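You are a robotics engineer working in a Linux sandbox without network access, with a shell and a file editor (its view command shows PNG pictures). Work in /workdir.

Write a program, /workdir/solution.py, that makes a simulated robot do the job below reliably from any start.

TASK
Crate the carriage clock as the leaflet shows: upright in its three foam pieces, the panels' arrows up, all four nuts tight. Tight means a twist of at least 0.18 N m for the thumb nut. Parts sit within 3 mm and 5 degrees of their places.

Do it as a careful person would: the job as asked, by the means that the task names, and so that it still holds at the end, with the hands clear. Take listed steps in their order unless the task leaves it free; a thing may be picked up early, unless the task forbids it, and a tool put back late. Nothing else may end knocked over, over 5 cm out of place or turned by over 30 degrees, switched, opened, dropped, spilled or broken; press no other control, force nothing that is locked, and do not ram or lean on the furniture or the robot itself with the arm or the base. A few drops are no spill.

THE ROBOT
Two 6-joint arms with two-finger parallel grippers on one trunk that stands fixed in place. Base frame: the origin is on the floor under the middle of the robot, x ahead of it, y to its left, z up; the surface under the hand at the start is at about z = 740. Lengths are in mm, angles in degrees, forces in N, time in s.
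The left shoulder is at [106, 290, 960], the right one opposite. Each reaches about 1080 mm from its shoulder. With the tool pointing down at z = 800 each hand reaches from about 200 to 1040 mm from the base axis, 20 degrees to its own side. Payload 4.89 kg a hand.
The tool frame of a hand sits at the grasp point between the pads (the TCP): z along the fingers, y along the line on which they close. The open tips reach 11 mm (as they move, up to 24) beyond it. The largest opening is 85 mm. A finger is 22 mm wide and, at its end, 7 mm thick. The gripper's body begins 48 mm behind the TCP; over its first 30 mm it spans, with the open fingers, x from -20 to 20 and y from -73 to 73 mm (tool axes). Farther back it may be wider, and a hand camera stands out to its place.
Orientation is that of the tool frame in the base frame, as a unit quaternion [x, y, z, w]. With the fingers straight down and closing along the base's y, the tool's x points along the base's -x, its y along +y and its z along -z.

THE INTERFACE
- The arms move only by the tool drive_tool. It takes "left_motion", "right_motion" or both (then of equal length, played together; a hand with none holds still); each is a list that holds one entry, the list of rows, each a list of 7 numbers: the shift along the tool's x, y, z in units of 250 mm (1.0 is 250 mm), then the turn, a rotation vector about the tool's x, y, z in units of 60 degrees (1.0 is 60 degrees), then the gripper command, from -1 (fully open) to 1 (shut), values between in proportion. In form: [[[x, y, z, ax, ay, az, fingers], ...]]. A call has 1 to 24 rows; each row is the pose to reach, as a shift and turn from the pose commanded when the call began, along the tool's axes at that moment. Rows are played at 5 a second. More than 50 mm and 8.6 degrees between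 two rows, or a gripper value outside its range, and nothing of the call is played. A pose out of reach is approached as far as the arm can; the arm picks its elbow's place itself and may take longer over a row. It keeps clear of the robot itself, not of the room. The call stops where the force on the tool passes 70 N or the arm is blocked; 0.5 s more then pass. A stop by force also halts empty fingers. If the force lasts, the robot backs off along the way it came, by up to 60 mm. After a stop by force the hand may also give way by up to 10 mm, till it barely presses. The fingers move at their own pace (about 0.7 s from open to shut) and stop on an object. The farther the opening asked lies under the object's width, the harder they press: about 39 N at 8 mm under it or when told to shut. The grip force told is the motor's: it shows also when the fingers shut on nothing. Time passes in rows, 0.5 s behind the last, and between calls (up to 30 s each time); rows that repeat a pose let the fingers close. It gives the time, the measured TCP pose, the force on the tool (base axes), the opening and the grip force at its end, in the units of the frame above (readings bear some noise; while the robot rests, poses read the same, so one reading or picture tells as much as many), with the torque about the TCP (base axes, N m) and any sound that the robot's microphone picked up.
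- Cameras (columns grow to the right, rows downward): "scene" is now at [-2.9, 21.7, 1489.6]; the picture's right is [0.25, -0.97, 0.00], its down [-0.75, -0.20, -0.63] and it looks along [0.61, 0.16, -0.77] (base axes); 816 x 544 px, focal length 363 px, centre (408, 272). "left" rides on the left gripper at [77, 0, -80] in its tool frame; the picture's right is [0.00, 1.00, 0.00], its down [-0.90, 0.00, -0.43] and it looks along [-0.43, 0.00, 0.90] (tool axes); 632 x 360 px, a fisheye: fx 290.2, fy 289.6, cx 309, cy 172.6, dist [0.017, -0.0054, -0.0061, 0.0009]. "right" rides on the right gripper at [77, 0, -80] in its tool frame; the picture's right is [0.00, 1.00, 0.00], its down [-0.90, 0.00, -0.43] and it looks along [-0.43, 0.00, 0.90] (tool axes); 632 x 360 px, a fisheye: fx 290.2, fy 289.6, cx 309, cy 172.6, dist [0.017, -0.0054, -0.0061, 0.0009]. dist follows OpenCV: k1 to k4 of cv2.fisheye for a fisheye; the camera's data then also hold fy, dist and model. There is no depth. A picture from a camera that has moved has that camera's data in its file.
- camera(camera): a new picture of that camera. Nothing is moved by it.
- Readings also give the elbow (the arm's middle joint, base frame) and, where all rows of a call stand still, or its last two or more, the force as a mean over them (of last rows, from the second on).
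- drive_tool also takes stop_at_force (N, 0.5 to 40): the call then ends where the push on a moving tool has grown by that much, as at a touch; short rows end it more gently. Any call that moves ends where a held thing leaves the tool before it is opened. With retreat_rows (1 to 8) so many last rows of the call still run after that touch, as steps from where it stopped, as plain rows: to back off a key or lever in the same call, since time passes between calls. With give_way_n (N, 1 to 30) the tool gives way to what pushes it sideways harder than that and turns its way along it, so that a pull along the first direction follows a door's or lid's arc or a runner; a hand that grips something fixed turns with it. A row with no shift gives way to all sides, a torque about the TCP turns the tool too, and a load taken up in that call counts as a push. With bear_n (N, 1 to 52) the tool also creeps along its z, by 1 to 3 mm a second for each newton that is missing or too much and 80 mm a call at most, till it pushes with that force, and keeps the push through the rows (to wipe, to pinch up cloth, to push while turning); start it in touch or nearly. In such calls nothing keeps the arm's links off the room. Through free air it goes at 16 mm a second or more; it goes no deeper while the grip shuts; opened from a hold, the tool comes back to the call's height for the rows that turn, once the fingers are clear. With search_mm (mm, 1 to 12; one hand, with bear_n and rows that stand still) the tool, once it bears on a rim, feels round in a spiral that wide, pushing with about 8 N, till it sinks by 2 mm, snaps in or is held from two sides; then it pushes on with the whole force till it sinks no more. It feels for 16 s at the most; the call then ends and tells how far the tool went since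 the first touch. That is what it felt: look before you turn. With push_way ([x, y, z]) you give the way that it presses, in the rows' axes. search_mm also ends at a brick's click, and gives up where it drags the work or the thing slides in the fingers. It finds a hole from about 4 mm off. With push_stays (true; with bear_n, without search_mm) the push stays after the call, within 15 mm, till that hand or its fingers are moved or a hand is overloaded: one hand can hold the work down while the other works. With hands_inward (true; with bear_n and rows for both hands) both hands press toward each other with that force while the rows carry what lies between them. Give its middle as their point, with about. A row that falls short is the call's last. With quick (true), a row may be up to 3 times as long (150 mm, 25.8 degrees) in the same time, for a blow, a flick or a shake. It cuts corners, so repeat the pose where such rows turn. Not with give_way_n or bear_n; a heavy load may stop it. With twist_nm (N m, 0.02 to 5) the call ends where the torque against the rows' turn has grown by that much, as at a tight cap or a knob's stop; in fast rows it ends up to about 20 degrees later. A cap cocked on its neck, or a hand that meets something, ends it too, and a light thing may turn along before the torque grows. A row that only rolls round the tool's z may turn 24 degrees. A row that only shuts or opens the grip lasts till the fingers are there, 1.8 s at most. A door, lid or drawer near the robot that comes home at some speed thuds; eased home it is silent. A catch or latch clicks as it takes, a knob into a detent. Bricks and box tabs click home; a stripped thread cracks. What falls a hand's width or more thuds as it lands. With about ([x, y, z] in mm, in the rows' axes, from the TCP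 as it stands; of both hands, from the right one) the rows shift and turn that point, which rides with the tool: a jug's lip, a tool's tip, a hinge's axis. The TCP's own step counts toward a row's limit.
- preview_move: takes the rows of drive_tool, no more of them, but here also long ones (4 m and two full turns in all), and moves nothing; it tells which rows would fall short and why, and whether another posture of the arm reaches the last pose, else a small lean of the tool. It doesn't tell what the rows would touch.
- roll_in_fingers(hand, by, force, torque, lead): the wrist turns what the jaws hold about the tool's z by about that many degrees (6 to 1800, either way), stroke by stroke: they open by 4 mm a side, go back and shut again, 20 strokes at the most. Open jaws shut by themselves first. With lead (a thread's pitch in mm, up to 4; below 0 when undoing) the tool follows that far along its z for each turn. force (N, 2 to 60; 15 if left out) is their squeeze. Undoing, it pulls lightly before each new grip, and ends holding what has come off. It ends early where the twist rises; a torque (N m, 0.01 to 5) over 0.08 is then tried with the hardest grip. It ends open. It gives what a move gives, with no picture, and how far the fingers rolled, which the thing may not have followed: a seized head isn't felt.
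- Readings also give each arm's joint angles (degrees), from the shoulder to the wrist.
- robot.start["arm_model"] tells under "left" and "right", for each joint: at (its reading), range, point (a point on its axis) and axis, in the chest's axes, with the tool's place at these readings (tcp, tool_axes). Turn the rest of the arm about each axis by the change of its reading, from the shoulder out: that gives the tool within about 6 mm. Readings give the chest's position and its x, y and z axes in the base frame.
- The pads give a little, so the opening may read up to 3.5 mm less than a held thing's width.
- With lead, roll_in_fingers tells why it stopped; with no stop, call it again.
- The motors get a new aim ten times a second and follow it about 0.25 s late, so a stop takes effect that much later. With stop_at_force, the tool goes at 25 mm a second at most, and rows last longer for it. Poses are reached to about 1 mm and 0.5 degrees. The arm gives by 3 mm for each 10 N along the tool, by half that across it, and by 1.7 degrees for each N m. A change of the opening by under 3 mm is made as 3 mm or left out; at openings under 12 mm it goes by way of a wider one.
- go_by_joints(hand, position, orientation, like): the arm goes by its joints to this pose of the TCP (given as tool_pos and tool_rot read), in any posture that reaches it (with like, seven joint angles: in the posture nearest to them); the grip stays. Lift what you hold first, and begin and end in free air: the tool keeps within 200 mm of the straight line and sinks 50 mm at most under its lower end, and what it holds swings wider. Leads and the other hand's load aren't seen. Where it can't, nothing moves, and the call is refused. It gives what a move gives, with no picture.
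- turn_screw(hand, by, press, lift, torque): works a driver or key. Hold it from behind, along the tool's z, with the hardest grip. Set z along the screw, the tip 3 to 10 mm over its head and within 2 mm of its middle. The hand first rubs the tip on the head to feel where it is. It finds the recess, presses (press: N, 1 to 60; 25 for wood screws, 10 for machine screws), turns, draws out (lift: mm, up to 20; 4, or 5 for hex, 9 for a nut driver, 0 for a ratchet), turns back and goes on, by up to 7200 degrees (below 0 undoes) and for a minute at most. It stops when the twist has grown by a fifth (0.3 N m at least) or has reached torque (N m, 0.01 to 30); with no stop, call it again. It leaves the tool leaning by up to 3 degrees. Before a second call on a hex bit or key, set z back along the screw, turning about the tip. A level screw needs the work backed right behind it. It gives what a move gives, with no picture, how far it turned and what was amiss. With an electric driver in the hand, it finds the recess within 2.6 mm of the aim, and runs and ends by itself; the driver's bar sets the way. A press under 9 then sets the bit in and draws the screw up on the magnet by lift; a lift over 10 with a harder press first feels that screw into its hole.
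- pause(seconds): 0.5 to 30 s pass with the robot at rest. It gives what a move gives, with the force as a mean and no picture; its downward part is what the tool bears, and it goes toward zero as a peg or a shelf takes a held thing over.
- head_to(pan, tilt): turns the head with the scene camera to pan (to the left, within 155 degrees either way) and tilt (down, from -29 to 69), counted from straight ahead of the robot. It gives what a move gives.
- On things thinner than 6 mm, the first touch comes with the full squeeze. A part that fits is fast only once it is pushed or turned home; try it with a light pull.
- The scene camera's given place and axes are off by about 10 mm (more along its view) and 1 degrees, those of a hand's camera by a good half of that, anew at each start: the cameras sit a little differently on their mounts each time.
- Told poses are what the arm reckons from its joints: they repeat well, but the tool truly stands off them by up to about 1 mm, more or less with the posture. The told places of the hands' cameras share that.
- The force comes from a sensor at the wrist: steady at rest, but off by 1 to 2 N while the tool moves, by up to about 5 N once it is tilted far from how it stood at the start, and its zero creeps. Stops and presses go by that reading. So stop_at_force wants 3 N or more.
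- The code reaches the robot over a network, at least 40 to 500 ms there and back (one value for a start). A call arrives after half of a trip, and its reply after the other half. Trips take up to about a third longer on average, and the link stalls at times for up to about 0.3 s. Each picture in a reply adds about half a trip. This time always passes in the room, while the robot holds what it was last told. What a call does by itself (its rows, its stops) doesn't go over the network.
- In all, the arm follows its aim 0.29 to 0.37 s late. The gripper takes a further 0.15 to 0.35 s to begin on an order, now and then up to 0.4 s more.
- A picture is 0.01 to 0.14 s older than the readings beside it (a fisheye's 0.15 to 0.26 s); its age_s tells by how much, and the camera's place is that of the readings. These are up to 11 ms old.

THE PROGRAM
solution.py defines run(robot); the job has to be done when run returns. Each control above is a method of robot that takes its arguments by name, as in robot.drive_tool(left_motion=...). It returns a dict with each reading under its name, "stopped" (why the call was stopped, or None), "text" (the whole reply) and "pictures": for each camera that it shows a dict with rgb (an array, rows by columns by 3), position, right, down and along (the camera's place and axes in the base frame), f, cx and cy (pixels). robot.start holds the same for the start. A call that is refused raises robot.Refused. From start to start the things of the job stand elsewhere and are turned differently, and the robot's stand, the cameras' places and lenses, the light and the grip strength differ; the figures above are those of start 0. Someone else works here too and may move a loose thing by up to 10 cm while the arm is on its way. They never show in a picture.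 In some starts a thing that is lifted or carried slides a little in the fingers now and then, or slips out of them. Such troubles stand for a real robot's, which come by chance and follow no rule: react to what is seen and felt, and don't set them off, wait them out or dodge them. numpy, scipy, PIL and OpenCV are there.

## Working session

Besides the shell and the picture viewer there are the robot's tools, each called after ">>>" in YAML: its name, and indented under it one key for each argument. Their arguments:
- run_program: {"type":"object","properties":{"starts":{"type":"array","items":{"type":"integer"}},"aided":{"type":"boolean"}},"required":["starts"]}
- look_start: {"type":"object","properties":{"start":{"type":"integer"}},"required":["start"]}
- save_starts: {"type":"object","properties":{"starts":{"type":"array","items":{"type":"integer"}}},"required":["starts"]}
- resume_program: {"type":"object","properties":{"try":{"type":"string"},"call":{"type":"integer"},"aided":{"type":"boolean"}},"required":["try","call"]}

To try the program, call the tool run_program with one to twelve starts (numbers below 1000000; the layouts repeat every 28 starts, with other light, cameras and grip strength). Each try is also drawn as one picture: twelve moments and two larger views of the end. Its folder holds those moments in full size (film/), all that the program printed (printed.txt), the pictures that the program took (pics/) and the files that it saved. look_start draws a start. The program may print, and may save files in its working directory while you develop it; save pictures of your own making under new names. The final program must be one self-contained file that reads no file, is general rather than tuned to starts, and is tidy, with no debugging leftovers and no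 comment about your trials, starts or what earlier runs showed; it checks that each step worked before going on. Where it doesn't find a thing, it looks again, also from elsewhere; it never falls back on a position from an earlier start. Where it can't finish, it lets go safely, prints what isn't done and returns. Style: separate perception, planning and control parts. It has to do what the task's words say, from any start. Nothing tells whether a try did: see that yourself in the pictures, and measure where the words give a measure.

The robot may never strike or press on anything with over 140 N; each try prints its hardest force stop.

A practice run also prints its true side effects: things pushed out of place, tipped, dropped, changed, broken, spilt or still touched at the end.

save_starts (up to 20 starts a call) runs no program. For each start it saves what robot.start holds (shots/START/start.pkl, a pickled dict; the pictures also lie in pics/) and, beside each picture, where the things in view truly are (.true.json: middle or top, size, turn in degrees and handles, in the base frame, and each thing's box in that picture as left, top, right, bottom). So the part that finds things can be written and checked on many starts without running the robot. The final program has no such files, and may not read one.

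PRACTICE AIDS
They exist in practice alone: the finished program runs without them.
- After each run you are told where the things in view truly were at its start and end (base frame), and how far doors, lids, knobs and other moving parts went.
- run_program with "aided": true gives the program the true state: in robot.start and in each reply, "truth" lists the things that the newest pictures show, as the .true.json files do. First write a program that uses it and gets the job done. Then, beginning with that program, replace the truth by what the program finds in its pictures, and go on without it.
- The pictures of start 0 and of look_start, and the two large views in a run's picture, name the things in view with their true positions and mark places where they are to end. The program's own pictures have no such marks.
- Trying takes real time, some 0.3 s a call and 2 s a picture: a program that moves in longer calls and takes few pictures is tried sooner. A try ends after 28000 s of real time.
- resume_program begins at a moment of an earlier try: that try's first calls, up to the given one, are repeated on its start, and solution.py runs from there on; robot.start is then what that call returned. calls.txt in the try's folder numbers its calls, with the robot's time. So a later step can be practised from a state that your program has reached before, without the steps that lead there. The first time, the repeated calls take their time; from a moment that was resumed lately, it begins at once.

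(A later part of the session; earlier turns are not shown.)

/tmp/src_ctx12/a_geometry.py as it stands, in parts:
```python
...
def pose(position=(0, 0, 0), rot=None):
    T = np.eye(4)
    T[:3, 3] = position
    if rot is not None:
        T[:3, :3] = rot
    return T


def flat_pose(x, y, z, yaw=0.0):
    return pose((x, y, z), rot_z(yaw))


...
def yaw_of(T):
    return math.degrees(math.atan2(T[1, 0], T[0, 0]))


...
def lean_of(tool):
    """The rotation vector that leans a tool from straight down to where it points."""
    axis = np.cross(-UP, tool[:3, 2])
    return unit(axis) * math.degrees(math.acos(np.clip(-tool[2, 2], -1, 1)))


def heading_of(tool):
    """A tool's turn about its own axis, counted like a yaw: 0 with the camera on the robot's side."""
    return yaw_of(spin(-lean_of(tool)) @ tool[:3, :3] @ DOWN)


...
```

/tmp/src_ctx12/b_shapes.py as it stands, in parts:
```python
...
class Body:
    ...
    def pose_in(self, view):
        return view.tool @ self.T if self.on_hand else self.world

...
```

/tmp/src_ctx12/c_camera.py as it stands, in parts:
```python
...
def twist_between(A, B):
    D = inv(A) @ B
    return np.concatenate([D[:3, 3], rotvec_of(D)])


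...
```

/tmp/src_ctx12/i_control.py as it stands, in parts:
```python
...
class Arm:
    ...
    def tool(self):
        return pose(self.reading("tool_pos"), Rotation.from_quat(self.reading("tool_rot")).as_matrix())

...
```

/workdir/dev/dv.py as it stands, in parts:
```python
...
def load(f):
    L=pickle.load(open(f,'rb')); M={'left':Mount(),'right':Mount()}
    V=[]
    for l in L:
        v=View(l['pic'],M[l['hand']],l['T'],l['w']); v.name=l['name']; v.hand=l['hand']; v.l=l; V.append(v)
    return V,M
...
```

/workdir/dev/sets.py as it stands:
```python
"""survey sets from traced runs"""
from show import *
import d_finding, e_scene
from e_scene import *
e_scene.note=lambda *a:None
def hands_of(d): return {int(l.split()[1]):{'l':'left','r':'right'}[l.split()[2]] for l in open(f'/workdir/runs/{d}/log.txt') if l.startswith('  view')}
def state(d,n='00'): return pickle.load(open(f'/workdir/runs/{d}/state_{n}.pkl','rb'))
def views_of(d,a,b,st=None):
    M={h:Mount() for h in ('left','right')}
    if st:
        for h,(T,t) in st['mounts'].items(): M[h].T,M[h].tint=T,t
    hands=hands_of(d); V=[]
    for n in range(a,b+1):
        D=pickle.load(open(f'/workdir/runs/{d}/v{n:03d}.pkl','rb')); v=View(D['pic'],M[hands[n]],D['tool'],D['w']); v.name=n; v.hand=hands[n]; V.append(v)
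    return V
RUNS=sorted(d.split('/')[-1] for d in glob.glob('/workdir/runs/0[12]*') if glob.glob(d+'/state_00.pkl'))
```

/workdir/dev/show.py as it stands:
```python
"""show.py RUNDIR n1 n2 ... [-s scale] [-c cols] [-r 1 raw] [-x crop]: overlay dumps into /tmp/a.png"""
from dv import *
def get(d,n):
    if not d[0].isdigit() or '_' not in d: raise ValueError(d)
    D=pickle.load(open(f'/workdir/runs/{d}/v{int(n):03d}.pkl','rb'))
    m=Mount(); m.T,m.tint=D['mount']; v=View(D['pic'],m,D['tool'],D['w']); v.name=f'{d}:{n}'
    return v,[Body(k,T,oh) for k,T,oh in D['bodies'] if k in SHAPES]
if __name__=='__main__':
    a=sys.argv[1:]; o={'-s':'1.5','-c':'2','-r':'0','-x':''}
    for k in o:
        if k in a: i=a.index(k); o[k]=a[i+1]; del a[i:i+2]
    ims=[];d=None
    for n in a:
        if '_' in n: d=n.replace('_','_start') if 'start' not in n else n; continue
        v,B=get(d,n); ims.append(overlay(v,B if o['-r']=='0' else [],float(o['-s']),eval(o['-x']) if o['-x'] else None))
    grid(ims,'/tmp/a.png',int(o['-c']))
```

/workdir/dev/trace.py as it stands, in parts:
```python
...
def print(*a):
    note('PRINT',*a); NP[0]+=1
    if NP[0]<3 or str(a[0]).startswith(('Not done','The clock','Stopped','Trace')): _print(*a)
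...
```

View /tmp/a.png

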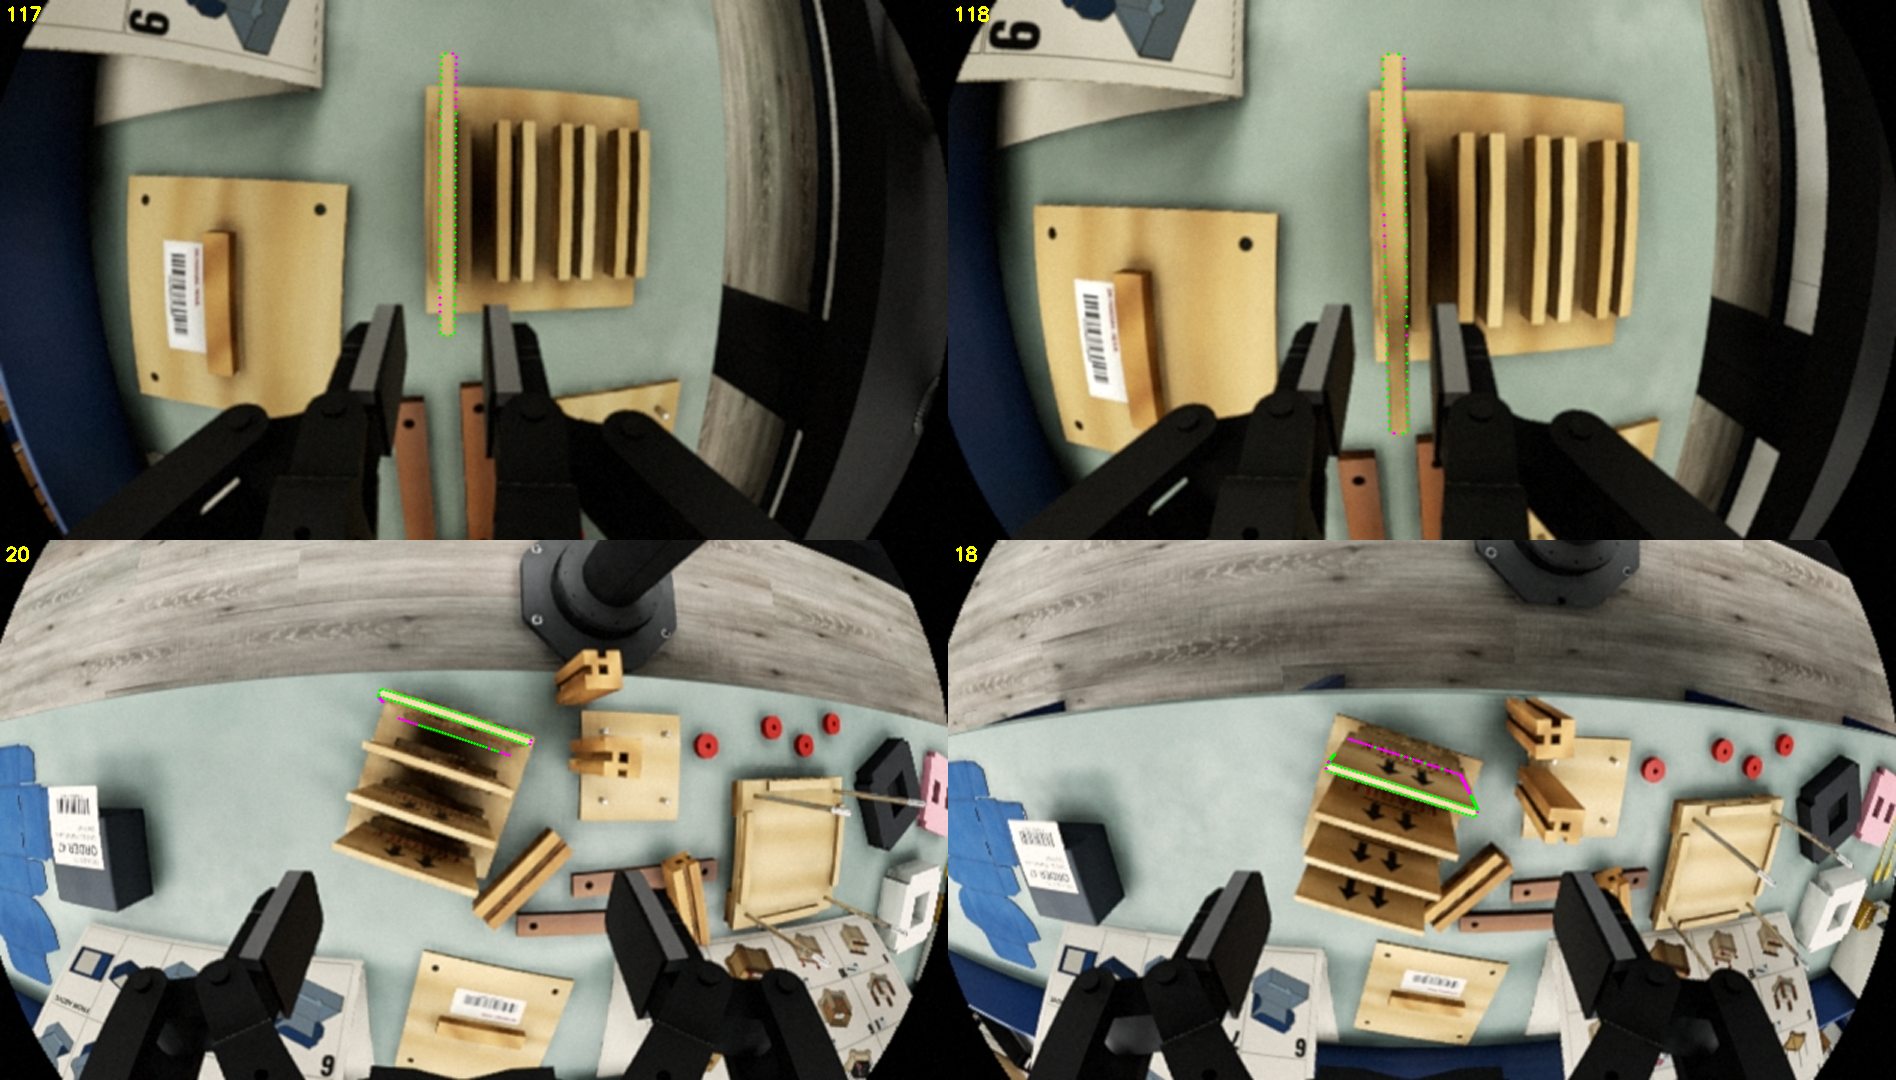

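```bash
cd /workdir; W=190 dev/lg 026 124 "===== 1 clock" | sed 's/ c\[[^]]*\]//' | sed -n 1,110p | cut -c1-170
```

```text
===== 1 clock call 56 t 135.8 real 383
== plan clock left slot [667 267 776] tilt 0 lean 0 heading -20 open 68 68 cost 2.76
   #57 drive l  19 t 141.7 [667.1 267.3 892.9] F[0.5 0.6 0.2] w 68.2 0.0   e[-0.6 -0.1 0.2] a0.2
  view 32 l
  track clock [0.62] [-1.3  -0.7   0.86 -0.06  0.02 -0.22]
   #59 drive l saf=4.0 2 t 145.7 [669.1 267.6 840.7] F[-0.2 0.6 0.5] w 68.2 0.1   e[0.1 0.2 0.1] a0.3
  view 33 l
  track clock [0.64] [0.35 0.02 0.68 0.   0.01 0.35]
   #61 drive l saf=4.0 7 t 149.7 [668.8 267.8 799.2] F[0.1 0.4 -0.1] w 68.2 0.0   e[0.1 0.3 -0.1] a0.4
  short [ 0.01  0.28  0.08 -0.16 -0.19  0.3 ]
   #62 drive l  2 t 152.4 [669.1 267.6 799.2] F[-0.9 0.3 0.1] w 47.9 31.0   e[0.3 -0.2 0.0] a0.3
   #63 drive l saf=7.0 5 t 158.6 [670.1 267.1 923.2] F[0.2 0.6 -3.2] w 47.9 31.0   e[1.0 -0.5 -0.3] a0.0
  view 34 l
  load clock [0.54 0.45 0.39 0.35] [ 0.58 -0.02 -0.    0.    0.   -0.  ]
   #65 drive l  5 t 161.7 [625.3 267.5 985.6] F[0.3 0.0 -3.4] w 47.9 30.6   e[-0.1 0.4 0.4] a0.0
   #66 drive l  18 t 166.6 [625.9 45.5 992.1] F[0.3 0.9 -2.6] w 47.9 31.1   e[0.5 -0.5 0.2] a0.4
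  view 35 l
  load clock [0.5  0.43 0.46 0.32 0.42 0.3  0.28 0.31 0.4 ] [ 0.35  0.05 -0.   -0.    0.    0.  ]
  crate [0.71] 658 [ 0.79  0.13 -0.39 -0.03 -0.1   0.03]
  off 0.84 [  -0.28    0.19 -123.2 ]
   #68 drive l saf=5 5 t 173.6 [626.3 45.5 868.8] F[0.0 0.1 -2.8] w 47.9 30.8   e[0.7 -0.2 -0.1] a0.3
  view 36 l
  load clock [ 0.36  0.45  0.37  0.35 -0.09  0.2   0.35  0.25  0.33] [-1.33 -0.35  3.05  0.37 -1.61 -0.24]
  crate [0.69] 753 [-1.23  0.11 -0.39  0.02 -0.06  0.02]
  off 2.73 [-0.98  0.11  3.19]
   #70 drive l saf=5 4 t 176.4 [624.9 45.7 871.8] F[0.0 0.4 -3.0] w 47.9 30.2   e[-0.4 0.1 -0.2] a0.4
  view 37 l
  load clock [0.59 0.46 0.4  0.36] [ 0.01  0.01  0.   -0.   -0.    0.  ]
  crate [0.72] 649 [ 0.29 -0.18 -0.71  0.02 -0.14  0.05]
  off 0.66 [ 0.27 -0.23 -0.13]
   #72 drive l saf=4.0 13 t 179.9 [625.2 45.7 857.2] F[-0.4 0.7 -3.1] w 47.9 31.0 r7 (left hand): TOUCH  
  height 18.53
   #73 drive l saf=4.0 7 t 181.5 [625.3 45.6 856.5] F[-0.3 0.6 -3.2] w 47.9 30.8 r1 (left hand): TOUCH  
  height 17.83
  view 38 l
  load clock [0.31 0.4  0.35 0.36 0.17 0.3  0.34 0.29 0.3 ] [-1.09 -0.52 -0.35  0.84  1.45  0.1 ]
   #75 drive l saf=4.0 7 t 184.8 [624.7 43.9 856.7] F[-0.4 0.7 -3.1] w 47.9 30.1 r7 (left hand): TOUCH  
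   #76 drive l saf=4.0 4 t 186.4 [624.7 44.0 856.4] F[-0.2 0.5 -3.4] w 47.9 30.2 r3 (left hand): TOUCH  
  peck 4.9
   #77 drive l saf=4.0 7 t 188.6 [626.3 44.1 856.8] F[-0.3 0.8 -2.4] w 47.9 30.8 r6 (left hand): TOUCH  
  peck 5.3
   #78 drive l saf=4.0 8 t 191.1 [624.1 45.5 856.4] F[0.1 0.2 -2.9] w 47.9 30.1 r8 (left hand): TOUCH  
  peck 4.9
   #79 drive l saf=4.0 7 t 193.3 [626.6 45.7 856.5] F[-0.4 0.3 -2.5] w 47.9 30.5 r6 (left hand): TOUCH  
  peck 5.0
   #80 drive l saf=4.0 8 t 195.9 [624.0 46.9 856.0] F[-0.4 0.2 -2.9] w 47.9 30.7 r8 (left hand): TOUCH  
  peck 4.5
   #81 drive l saf=4.0 7 t 198.3 [624.8 46.7 855.7] F[-0.4 0.7 -3.0] w 47.9 30.7 r7 (left hand): TOUCH  
  peck 4.2
   #82 drive l saf=4.0 8 t 201.0 [626.5 42.8 856.1] F[-0.5 0.1 -2.8] w 47.9 31.0 r8 (left hand): TOUCH  
  peck 4.59
   #83 drive l saf=4.0 8 t 203.4 [623.7 43.0 856.0] F[-0.3 0.8 -2.2] w 47.9 30.7 r7 (left hand): TOUCH  
  peck 4.49
   #84 drive l saf=4.0 8 t 206.1 [628.4 46.4 855.5] F[0.1 0.0 -2.7] w 47.9 30.5 r8 (left hand): TOUCH  
  peck 4.0
   #85 drive l saf=4.0 9 t 208.9 [622.2 45.1 855.8] F[-0.4 0.7 -3.2] w 47.9 30.9 r9 (left hand): TOUCH  
  peck 4.3
   #86 drive l saf=4.0 9 t 211.8 [627.0 47.9 854.9] F[-0.6 0.5 -3.1] w 47.9 30.6 r9 (left hand): TOUCH  
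  peck 3.41
   #87 drive l saf=4.0 7 t 214.3 [623.4 47.9 855.0] F[-0.5 0.4 -2.7] w 47.9 31.0 r7 (left hand): TOUCH  
  peck 3.51
   #88 drive l saf=7.0 7 t 221.1 [623.1 46.9 994.8] F[0.1 0.0 -3.0] w 47.9 30.5   e[-0.3 -1.0 0.5] a0.0
   #89 drive l  2 t 222.7 [624.4 44.4 994.0] F[-0.1 0.4 -3.3] w 47.9 30.6   e[-0.2 0.0 -0.3] a0.4
  view 39 l
  load clock [0.41 0.35 0.28 0.26 0.29 0.25 0.24 0.26 0.21] [ 0.54  0.06  0.   -0.    0.    0.  ]
  crate [0.7] 722 [ 0.28  0.05 -0.45  0.01 -0.04  0.  ]
  off 0.69 [   0.35    0.07 -122.42]
   #91 drive l saf=5 4 t 229.7 [625.3 44.8 871.6] F[-0.2 0.4 -2.6] w 47.9 30.5   e[0.5 0.3 0.0] a0.3
  view 40 l
  load clock [ 0.49  0.4   0.32  0.3  -0.09  0.28  0.25  0.19  0.24] [ 0.14 -0.   -0.    0.    0.   -0.  ]
  crate [0.66] 784 [-0.35  0.03 -0.56  0.02 -0.13  0.02]
  off 0.99 [-0.54  0.31 -0.13]
   #93 drive l saf=4.0 13 t 233.3 [624.3 45.2 855.9] F[-0.2 0.3 -2.7] w 47.9 30.2 r7 (left hand): TOUCH  
  height 17.43
   #94 drive l saf=4.0 7 t 234.7 [624.3 45.1 855.7] F[0.1 0.5 -2.8] w 47.9 30.8 r1 (left hand): TOUCH  
  height 17.23
  view 41 l
  load clock [0.36 0.33 0.27 0.2  0.19 0.31 0.18 0.22 0.18] [-0.53 -0.01 -0.    0.    0.   -0.  ]
   #96 drive l saf=4.0 7 t 238.2 [625.4 43.8 855.3] F[-0.1 -0.1 -2.5] w 47.9 30.5 r7 (left hand): TOUCH  
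   #97 drive l saf=4.0 4 t 240.0 [624.5 44.0 855.1] F[-0.2 0.9 -3.1] w 47.9 30.7 r4 (left hand): TOUCH  
  peck 4.4
   #98 drive l saf=4.0 7 t 242.5 [626.5 44.4 855.2] F[-0.1 0.5 -2.1] w 47.9 31.1 r7 (left hand): TOUCH  
  peck 4.5
   #99 drive l saf=4.0 8 t 245.2 [623.8 44.3 855.3] F[-0.5 0.8 -1.9] w 47.9 30.6 r8 (left hand): TOUCH  
  peck 4.6
   #100 drive l saf=4.0 8 t 247.8 [625.7 45.7 855.1] F[0.2 0.5 -2.3] w 47.9 30.8 r8 (left hand): TOUCH  
  peck 4.4
   #101 drive l saf=4.0 7 t 250.2 [623.1 46.0 854.9] F[-0.1 0.5 -2.8] w 47.9 31.0 r7 (left hand): TOUCH  
  peck 4.2
   #102 drive l saf=4.0 7 t 252.8 [624.5 46.4 854.3] F[0.1 0.8 -2.9] w 47.9 30.9 r7 (left hand): TOUCH  
  peck 3.6
   #103 drive l saf=4.0 8 t 255.4 [625.8 42.9 855.2] F[-0.2 0.7 -2.5] w 47.9 30.5 r8 (left hand): TOUCH  
  peck 4.49
   #104 drive l saf=4.0 7 t 257.6 [624.1 42.5 855.1] F[-0.3 0.3 -2.3] w 47.9 30.5 r6 (left hand): TOUCH  
  peck 4.4
   #105 drive l saf=4.0 8 t 260.1 [627.5 45.4 856.3] F[-0.2 0.8 -1.6] w 47.9 30.6 r7 (left hand): TOUCH  
   #106 drive l saf=4.0 4 t 261.8 [627.3 45.4 856.2] F[0.1 0.7 -2.7] w 47.9 30.4 r3 (left hand): TOUCH  
  peck 5.5
   #107 drive l saf=4.0 9 t 264.5 [622.3 45.4 856.5] F[0.4 0.6 -3.1] w 47.9 30.8 r8 (left hand): TOUCH  
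   #108 drive l saf=4.0 4 t 266.1 [622.3 45.5 856.0] F[0.1 0.4 -2.8] w 47.9 31.1 r3 (left hand): TOUCH  
  peck 5.3
   #109 drive l saf=4.0 8 t 268.9 [626.2 47.8 850.9] F[-0.3 0.9 -2.9] w 47.9 30.6   e[0.0 0.3 0.2] a0.3
  peck 0.2
   #110 drive l saf=4.0 7 t 271.4 [626.2 47.8 839.7] F[-0.1 0.4 -2.3] w 47.9 30.7 r7 (left hand): TOUCH  
  height 1.23
   #111 drive l  2 t 273.4 [626.2 47.7 839.8] F[-0.4 0.6 0.4] w 68.2 0.0   e[0.0 -0.1 0.1] a0.0
   #112 drive l  11 t 276.7 [625.6 46.9 899.5] F[0.0 0.3 -0.1] w 68.2 0.1   e[-0.6 -0.8 -0.3] a0.0
  view 42 l
   #114 drive l  5 t 279.6 [626.0 46.9 947.2] F[-0.7 0.1 -0.1] w 68.2 0.0   e[0.4 0.0 0.8] a0.0
   #115 drive l  16 t 284.0 [580.4 45.9 946.1] F[0.0 0.5 0.0] w 68.2 0.0   e[-0.1 -0.0 -0.3] a0.5
```

```bash
cd /workdir; W=190 dev/lg 026 124 "view 42" | sed 's/ c\[[^]]*\]//' | grep -v "#" | sed -n 1,30p | cut -c1-170; W=190 dev/lg 026 124 "===== 0" | grep "seated\|load cradle\|crate\|height" | head -12;  dev/py dev/show.py 026_124 36 37 40 42 -s 2.2 -c 2 -x "(110,60,510,340)"
```

```text
  view 42 l
  view 43 l
  crate [0.67] 1750 [ 0.29  0.16 -0.85  0.12 -0.12 -0.14]
  track clock [0.59 0.43 0.44] [ 4.19  2.03  1.25  2.02 -4.09 -1.32]
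  seated clock 0.56 False [ 1.77  0.16 -0.   -0.    0.   -0.22]
  track cradle [0.71] [-0.16  0.29 -0.84  0.18  0.15 -0.03]
  seated cradle 0.68 False [ 0.23 -0.43 -0.    0.   -0.   -0.28]
===== 2 collar call 117 t 285.7 real 776
== plan collar left slot [774 463 766] tilt 0 lean 0 heading 85 open 20 20 cost 8.21
  view 44 l
  track collar [0.83] [-0.67 -0.22  0.32 -0.02 -0.04  0.02]
  view 45 l
  track collar [0.78] [-0.33  0.19 -0.28  0.02 -0.    0.  ]
  short [-0.31  0.17 -0.03 -0.27 -0.39  0.21]
  view 46 l
  load collar [0.72 0.7  0.68 0.65] [-0.   -0.25 -1.26  0.28 -0.05 -0.27]
  view 47 l
  load collar [0.69 0.68 0.66 0.62] [-0.04  0.13  0.13 -0.18  0.15 -0.02]
  crate [0.73] 391 [-0.58 -1.12 -0.93 -0.01  0.05  0.03]
  off 1.24 [  0.25   0.22 -69.88]
  view 48 l
  load collar [0.71 0.7  0.68 0.64] [-0.05  0.23  0.13  0.23  0.09  0.01]
  crate [0.7] 474 [ 0.11  0.49 -0.09 -0.02  0.02  0.04]
  off 0.78 [-0.08 -0.06  0.89]
  height 43.01
  height 6.91
  view 49 l
  crate [0.78] 824 [ 0.09  0.07 -0.23  0.   -0.    0.02]
  track collar [0.87] [-0.07 -0.1  -0.05 -0.15  0.12 -0.01]
  seated collar 0.87 False [ 0.59 -1.07 -0.    0.    0.   -0.38]
  crate [0.69] 815 [-0.62  0.29 -0.75  0.01 -0.11 -0.01]
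  load cradle [0.65 0.63 0.62 0.58 0.18 0.56 0.56 0.23 0.56] [-0.21  0.09 -1.33  0.    0.22  0.04]
  load cradle [0.75 0.73 0.72 0.68] [ 0.15  0.07 -0.24  0.07 -0.31  0.04]
  crate [0.7] 417 [ 0.56 -0.23  0.16 -0.14  0.03  0.05]
  load cradle [0.67 0.66 0.64 0.6  0.6  0.58 0.24 0.59 0.58] [-0.17 -0.08  0.25 -0.08  0.38 -0.01]
  crate [0.79] 264 [-0.83  0.55  0.01 -0.12 -0.01 -0.02]
  height -0.91
  crate [0.75] 747 [-0.04  0.13 -0.37 -0.1   0.01 -0.01]
  seated cradle 0.71 False [-0.48 -0.78 -0.   -0.    0.   -0.08]
  seated cradle 0.75 False [-0.48 -0.78 -0.   -0.    0.   -0.08]
  crate [0.71] 658 [ 0.79  0.13 -0.39 -0.03 -0.1   0.03]
  crate [0.69] 753 [-1.23  0.11 -0.39  0.02 -0.06  0.02]
```

View /tmp/a.png

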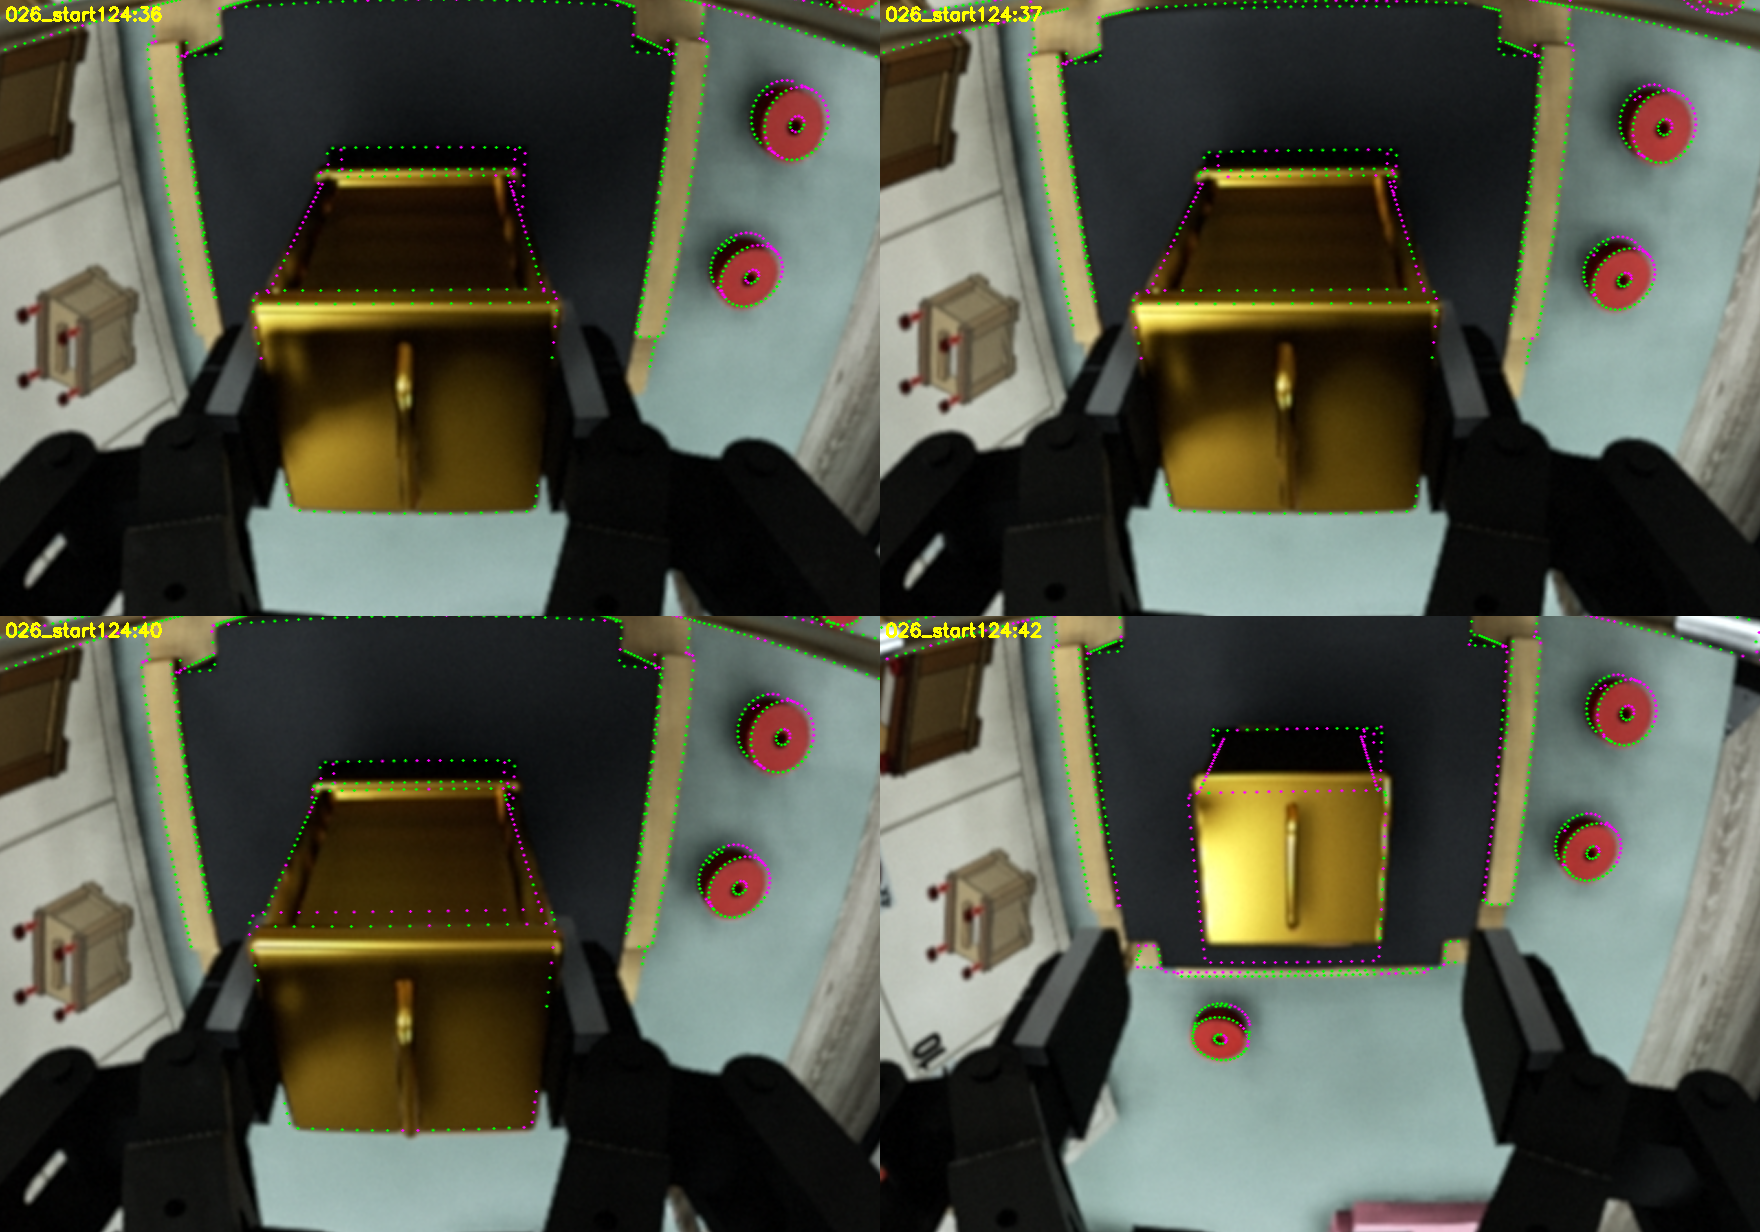

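```bash
cd /workdir; cat > /tmp/t5.py <<'E'
import glob,re,collections
S=collections.defaultdict(list)
for f in sorted(glob.glob('/workdir/runs/02[1-6]*/log.txt')):
    d=f.split('/')[-2]; kind=None; H=[]; pk=0
    def end():
        if kind and H: S[kind].append((d,H,pk))
    for l in open(f):
        if l.startswith('== plan'):
            end(); kind=l.split()[2]; H=[]; pk=0
        elif l.startswith('  height'): H.append(round(float(l.split()[1])))
        elif l.startswith('  peck') and H: pk+=1
    end()
for k,v in S.items():
    bad=[x for x in v if len(x[1])>1]
    print(k,len(v),'with stops',len(bad),'with pecks',sum(x[2]>0 for x in v))
    for d,H,pk in bad: print('    ',d,H,pk)
E
python3 /tmp/t5.py
```

```text
cradle 25 with stops 0 with pecks 0
clock 31 with stops 9 with pecks 8
     023_start101 [21, 20, -1] 3
     023_start106 [6, 6] 12
     023_start108 [19, 19, -2] 8
     023_start96 [18, 16, 14, 14] 24
     023_start96 [21, 9, 11] 0
     023_start96 [20, 20, 21, 21, 12, 13] 25
     023_start96 [21, 21, 21, 21] 24
     023_start96 [22, 22, 21, 21] 24
     026_start124 [19, 18, 17, 17, 1] 23
collar 24 with stops 6 with pecks 2
     022_start82 [44, 7] 0
     023_start106 [45, 44, 8] 10
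     023_start106 [43, 7] 0
     023_start108 [43, 42, 7] 1
     026_start120 [43, 7] 0
     026_start124 [43, 7] 0
post 67 with stops 5 with pecks 3
     026_start115 [82, 64, 64, 56, 43, 43, 35, 36, 25, 28] 15
     026_start115 [147, 147, 67, 58, 58, 40, 40, 39, 31, 30] 15
     026_start115 [147, 147, 82, 82, 76, 67, 64, 64, 55, 41, 68, 68, 61, 54, 52, 53, 49, 50] 29
     026_start122 [8, 0] 0
     026_start139 [3, 3] 0
panel 60 with stops 3 with pecks 1
     026_start113 [6, 6] 0
     026_start129 [4, 4] 0
     026_start135 [86, 85, 87, 87] 26
pad 15 with stops 4 with pecks 3
     022_start86 [12, 10, 8, 7, 14, 3] 12
     026_start119 [14, 2] 0
     026_start129 [13, 12, 10, 9, 14, 13] 12
     026_start129 [13, 12, 11, 11, 2] 6
top 13 with stops 0 with pecks 0
bar 22 with stops 2 with pecks 2
     026_start113 [30, 29, 0] 3
     026_start118 [31, 31, 1] 2
nut 23 with stops 0 with pecks 0
```

```bash
cd /workdir; f=$(ls shots/*/pics/*scene*.true.json | head -1); python3 -c "
import json,sys
for t in json.load(open('$f')):
    print(t) if any(k in str(t) for k in ('clock','cradle','collar','pad')) else 0
" | cut -c1-300; cat > /tmp/t6.py <<'E'
from sets import *
d='026_start124'
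for n in (34,35,36,37,38,39,40,41,42,43,49):
    v,B=get(d,n)
    base=[b for b in B if b.kind=='base'][0]
    for b in B:
        if b.kind in('clock',):
            W=b.pose_in(v); print(n,'base',np.round(base.T[:3,3],1),'%.1f'%yaw_of(base.T),'clock',np.round(W[:3,3],1),np.round(twist_between(flat_pose(0,0,0,yaw_of(base.T)),pose(rot=W[:3,:3]))[3:],1),'hand',np.round(b.T[:3,3],1) if b.on_hand else '', 'tool',np.round(v.tool[:3,3],1),np.round(lean_of(v.tool),1),'%.1f'%heading_of(v.tool))
E
dev/py /tmp/t6.py; dev/py dev/show.py 026_124 38 41 43 49 -s 2.2 -c 2 -r 1 -x "(110,30,510,340)"
```

```text
34 base [625.4  45.4 739.6] -90.0 clock [669.2 267.6 864.9] [  -0.5   -0.1 -109.8] hand [ 0.8 -0.  58.3] tool [670.1 267.1 923.2] [ 0.2  0.1 -0. ] -19.7
35 base [625.5  44.6 739.6] -89.9 clock [625.4  44.7 933.8] [-0.5  0.1  0.2] hand [ 1.1  0.  58.3] tool [625.9  45.5 992.1] [ 0.3  0.5 -0. ] 90.2
36 base [625.7  45.8 739.6] -89.9 clock [626.9  47.5 807.5] [0.3 1.5 0.4] hand [-1.9 -0.7 61.3] tool [626.3  45.5 868.8] [ 0.1  0.1 -0. ] 90.2
37 base [625.5  45.6 739.3] -89.9 clock [625.2  45.5 810.4] [ 0.  -0.5 -0.2] hand [-1.8 -0.7 61.3] tool [624.9  45.7 871.8] [-1.9  0.4  0. ] 89.7
38 base [625.5  45.6 739.3] -89.9 clock [627.   45.  795.5] [ 0.8 -1.9 -0.3] hand [-1.4 -2.1 61. ] tool [625.3  45.6 856.5] [-1.9  0.4  0. ] 89.6
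39 base [625.5  45.3 739.5] -89.9 clock [625.3  45.4 933. ] [0.1 0.1 0.2] hand [-0.8 -2.  61. ] tool [624.4  44.4 994. ] [ 0.2  1.1 -0. ] 90.2
40 base [625.6  45.6 739.4] -89.8 clock [626.2  45.7 810.6] [0.1 0.1 0.2] hand [-0.7 -2.  61. ] tool [625.3  44.8 871.6] [ 0.1  1.1 -0. ] 90.2
41 base [625.6  45.6 739.4] -89.8 clock [624.7  46.3 794.7] [-0.3 -0.   0.2] hand [-1.2 -2.1 61. ] tool [624.3  45.1 855.7] [ 0.   1.5 -0. ] 90.2
42 base [625.6  45.6 739.4] -89.8 clock [626.8  48.8 778.7] [-0.2 -0.3 -0.2] hand  tool [625.6  46.9 899.5] [-0.2  1.4  0. ] 89.9
43 base [625.7  45.3 739.1] -90.0 clock [625.8  43.6 777.2] [ 0.1 -0.1 -0.2] hand  tool [580.3  45.5 929. ] [-0.1  0.1  0. ] 0.2
49 base [625.2  45.7 739.8] -89.9 clock [625.4  45.5 777.8] [ 0.  -0.  -0.6] hand  tool [624.5  46.  929.7] [-0.7 -0.1  0. ] -90.1
```

View /tmp/a.png

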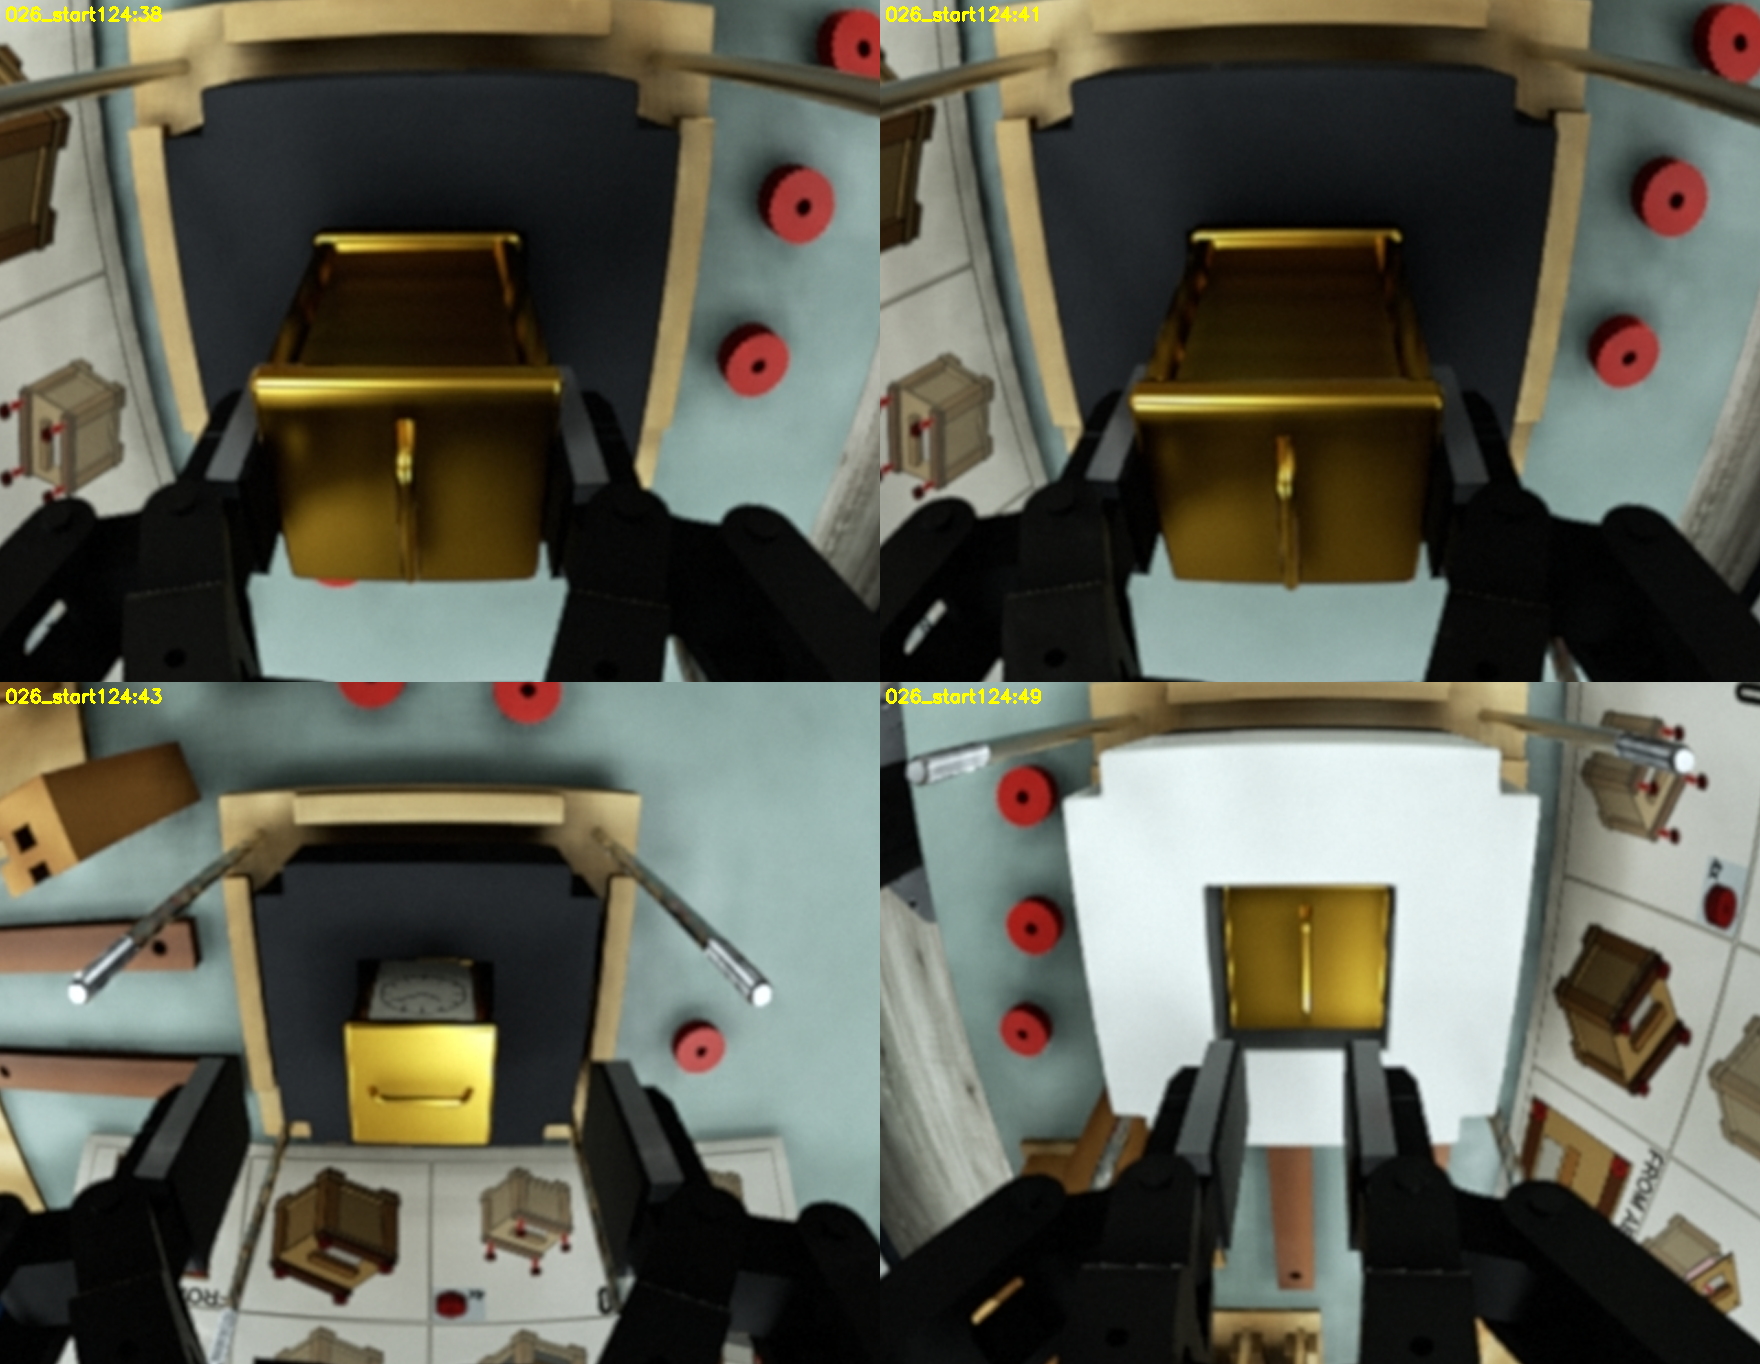

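```bash
cd /workdir; cat > /tmp/t5.py <<'E'
import glob,re,collections,sys
import numpy as np
kind0=sys.argv[1]
n=0
for f in sorted(glob.glob('/workdir/runs/02[1-6]*/log.txt')):
    d=f.split('/')[-2]; out=[]; v=0; plan=''
    def end():
        if out and any(o.startswith('v') for o in out): print(d,plan,'\n    ','\n     '.join(out))
    for l in open(f):
        if l.startswith('== plan'): end(); out=[]; plan=l.strip()[8:90]; on=l.split()[2]==kind0
        elif l.startswith('  view'): v=int(l.split()[1])
        elif l.startswith('  load '+kind0):
            a,b=[np.array(x.split(),float) for x in re.findall(r'\[([^]]*)\]',l)]; n+=1
            if a.argmax() and (np.abs(b[:3]).max()>1.2 or np.abs(b[3:]).max()>1.2): out.append('v%d k%d %.2f/%.2f %s'%(v,a.argmax(),a.max(),a[0],b))
        elif out and (l.startswith('  height') or l.startswith('  stands') or l.startswith('PRINT')) and len(out)<7: out.append(l.strip())
    end()
print(n)
E
python3 /tmp/t5.py clock
```

```text
023_start108 clock left slot [632 280 776] tilt 0 lean 0 heading -159 open 68 68 cost 9.96 
     v141 k5 0.30/0.20 [ 3.260e+00 -2.700e-01  1.339e+01  1.000e-02 -1.980e+00 -3.000e-01]
     v142 k2 0.41/0.38 [-4.84  0.46 11.89 -0.17  1.4  -0.1 ]
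     height 19.43
     height 19.03
     height -2.27
023_start96 clock left bench [510. 230. 740.] [643  25 828] tilt 53 lean -30 heading -3 open 6 
     v69 k1 0.45/0.32 [ 1.52 -0.09 -0.91  0.38 -1.96 -0.39]
     stands [-0.03 -0.05 -0.32]
023_start96 clock left slot [510 230 777] tilt 0 lean 0 heading -60 open 68 68 cost 2.61 
     v75 k4 0.31/0.13 [-12.61   0.34  11.58  -0.04   1.71  -0.2 ]
     PRINT clock: the clock does not sit right
023_start96 clock left slot [623  41 837] tilt 2 lean 0 heading 0 open 68 68 cost 1.38 
     v96 k1 0.49/0.41 [ 0.85  0.13 -2.06 -0.29  0.26 -0.15]
     height 21.46
     height 21.06
     height 12.16
     height 13.26
     v99 k4 0.24/0.22 [-1.158e+01  1.500e-01  1.253e+01 -1.000e-02  9.600e-01  1.400e-01]
     PRINT clock: the clock did not go in
023_start96 clock left slot [622  40 837] tilt 6 lean 0 heading -1 open 68 68 cost 1.37 
     v109 k1 0.49/0.47 [ 1.23 -0.03 -1.53 -0.49  0.66  0.04]
     height 20.93
     height 20.93
     height 20.6
     height 20.6
     PRINT clock: the clock did not go in
023_start96 clock left slot [622  38 837] tilt 6 lean 0 heading -1 open 68 68 cost 1.38 
     v124 k1 0.50/0.49 [ 1.88 -0.03 -2.23 -0.43  1.19 -0.22]
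     height 22.08
     height 21.88
     height 21.16
     height 21.26
     PRINT clock: the clock did not go in
026_start113 clock left slot [620 294 776] tilt 0 lean 0 heading 84 open 68 68 cost 2.41 
     v40 k2 0.48/0.46 [-0.74 -0.22  5.38  0.17 -0.08 -0.  ]
     height -0.49
026_start124 clock left slot [667 267 776] tilt 0 lean 0 heading -20 open 68 68 cost 2.76 
     v36 k1 0.45/0.36 [-1.33 -0.35  3.05  0.37 -1.61 -0.24]
     height 18.53
     height 17.83
     v38 k1 0.40/0.31 [-1.09 -0.52 -0.35  0.84  1.45  0.1 ]
     height 17.43
     height 17.23
     height 1.23
128
```

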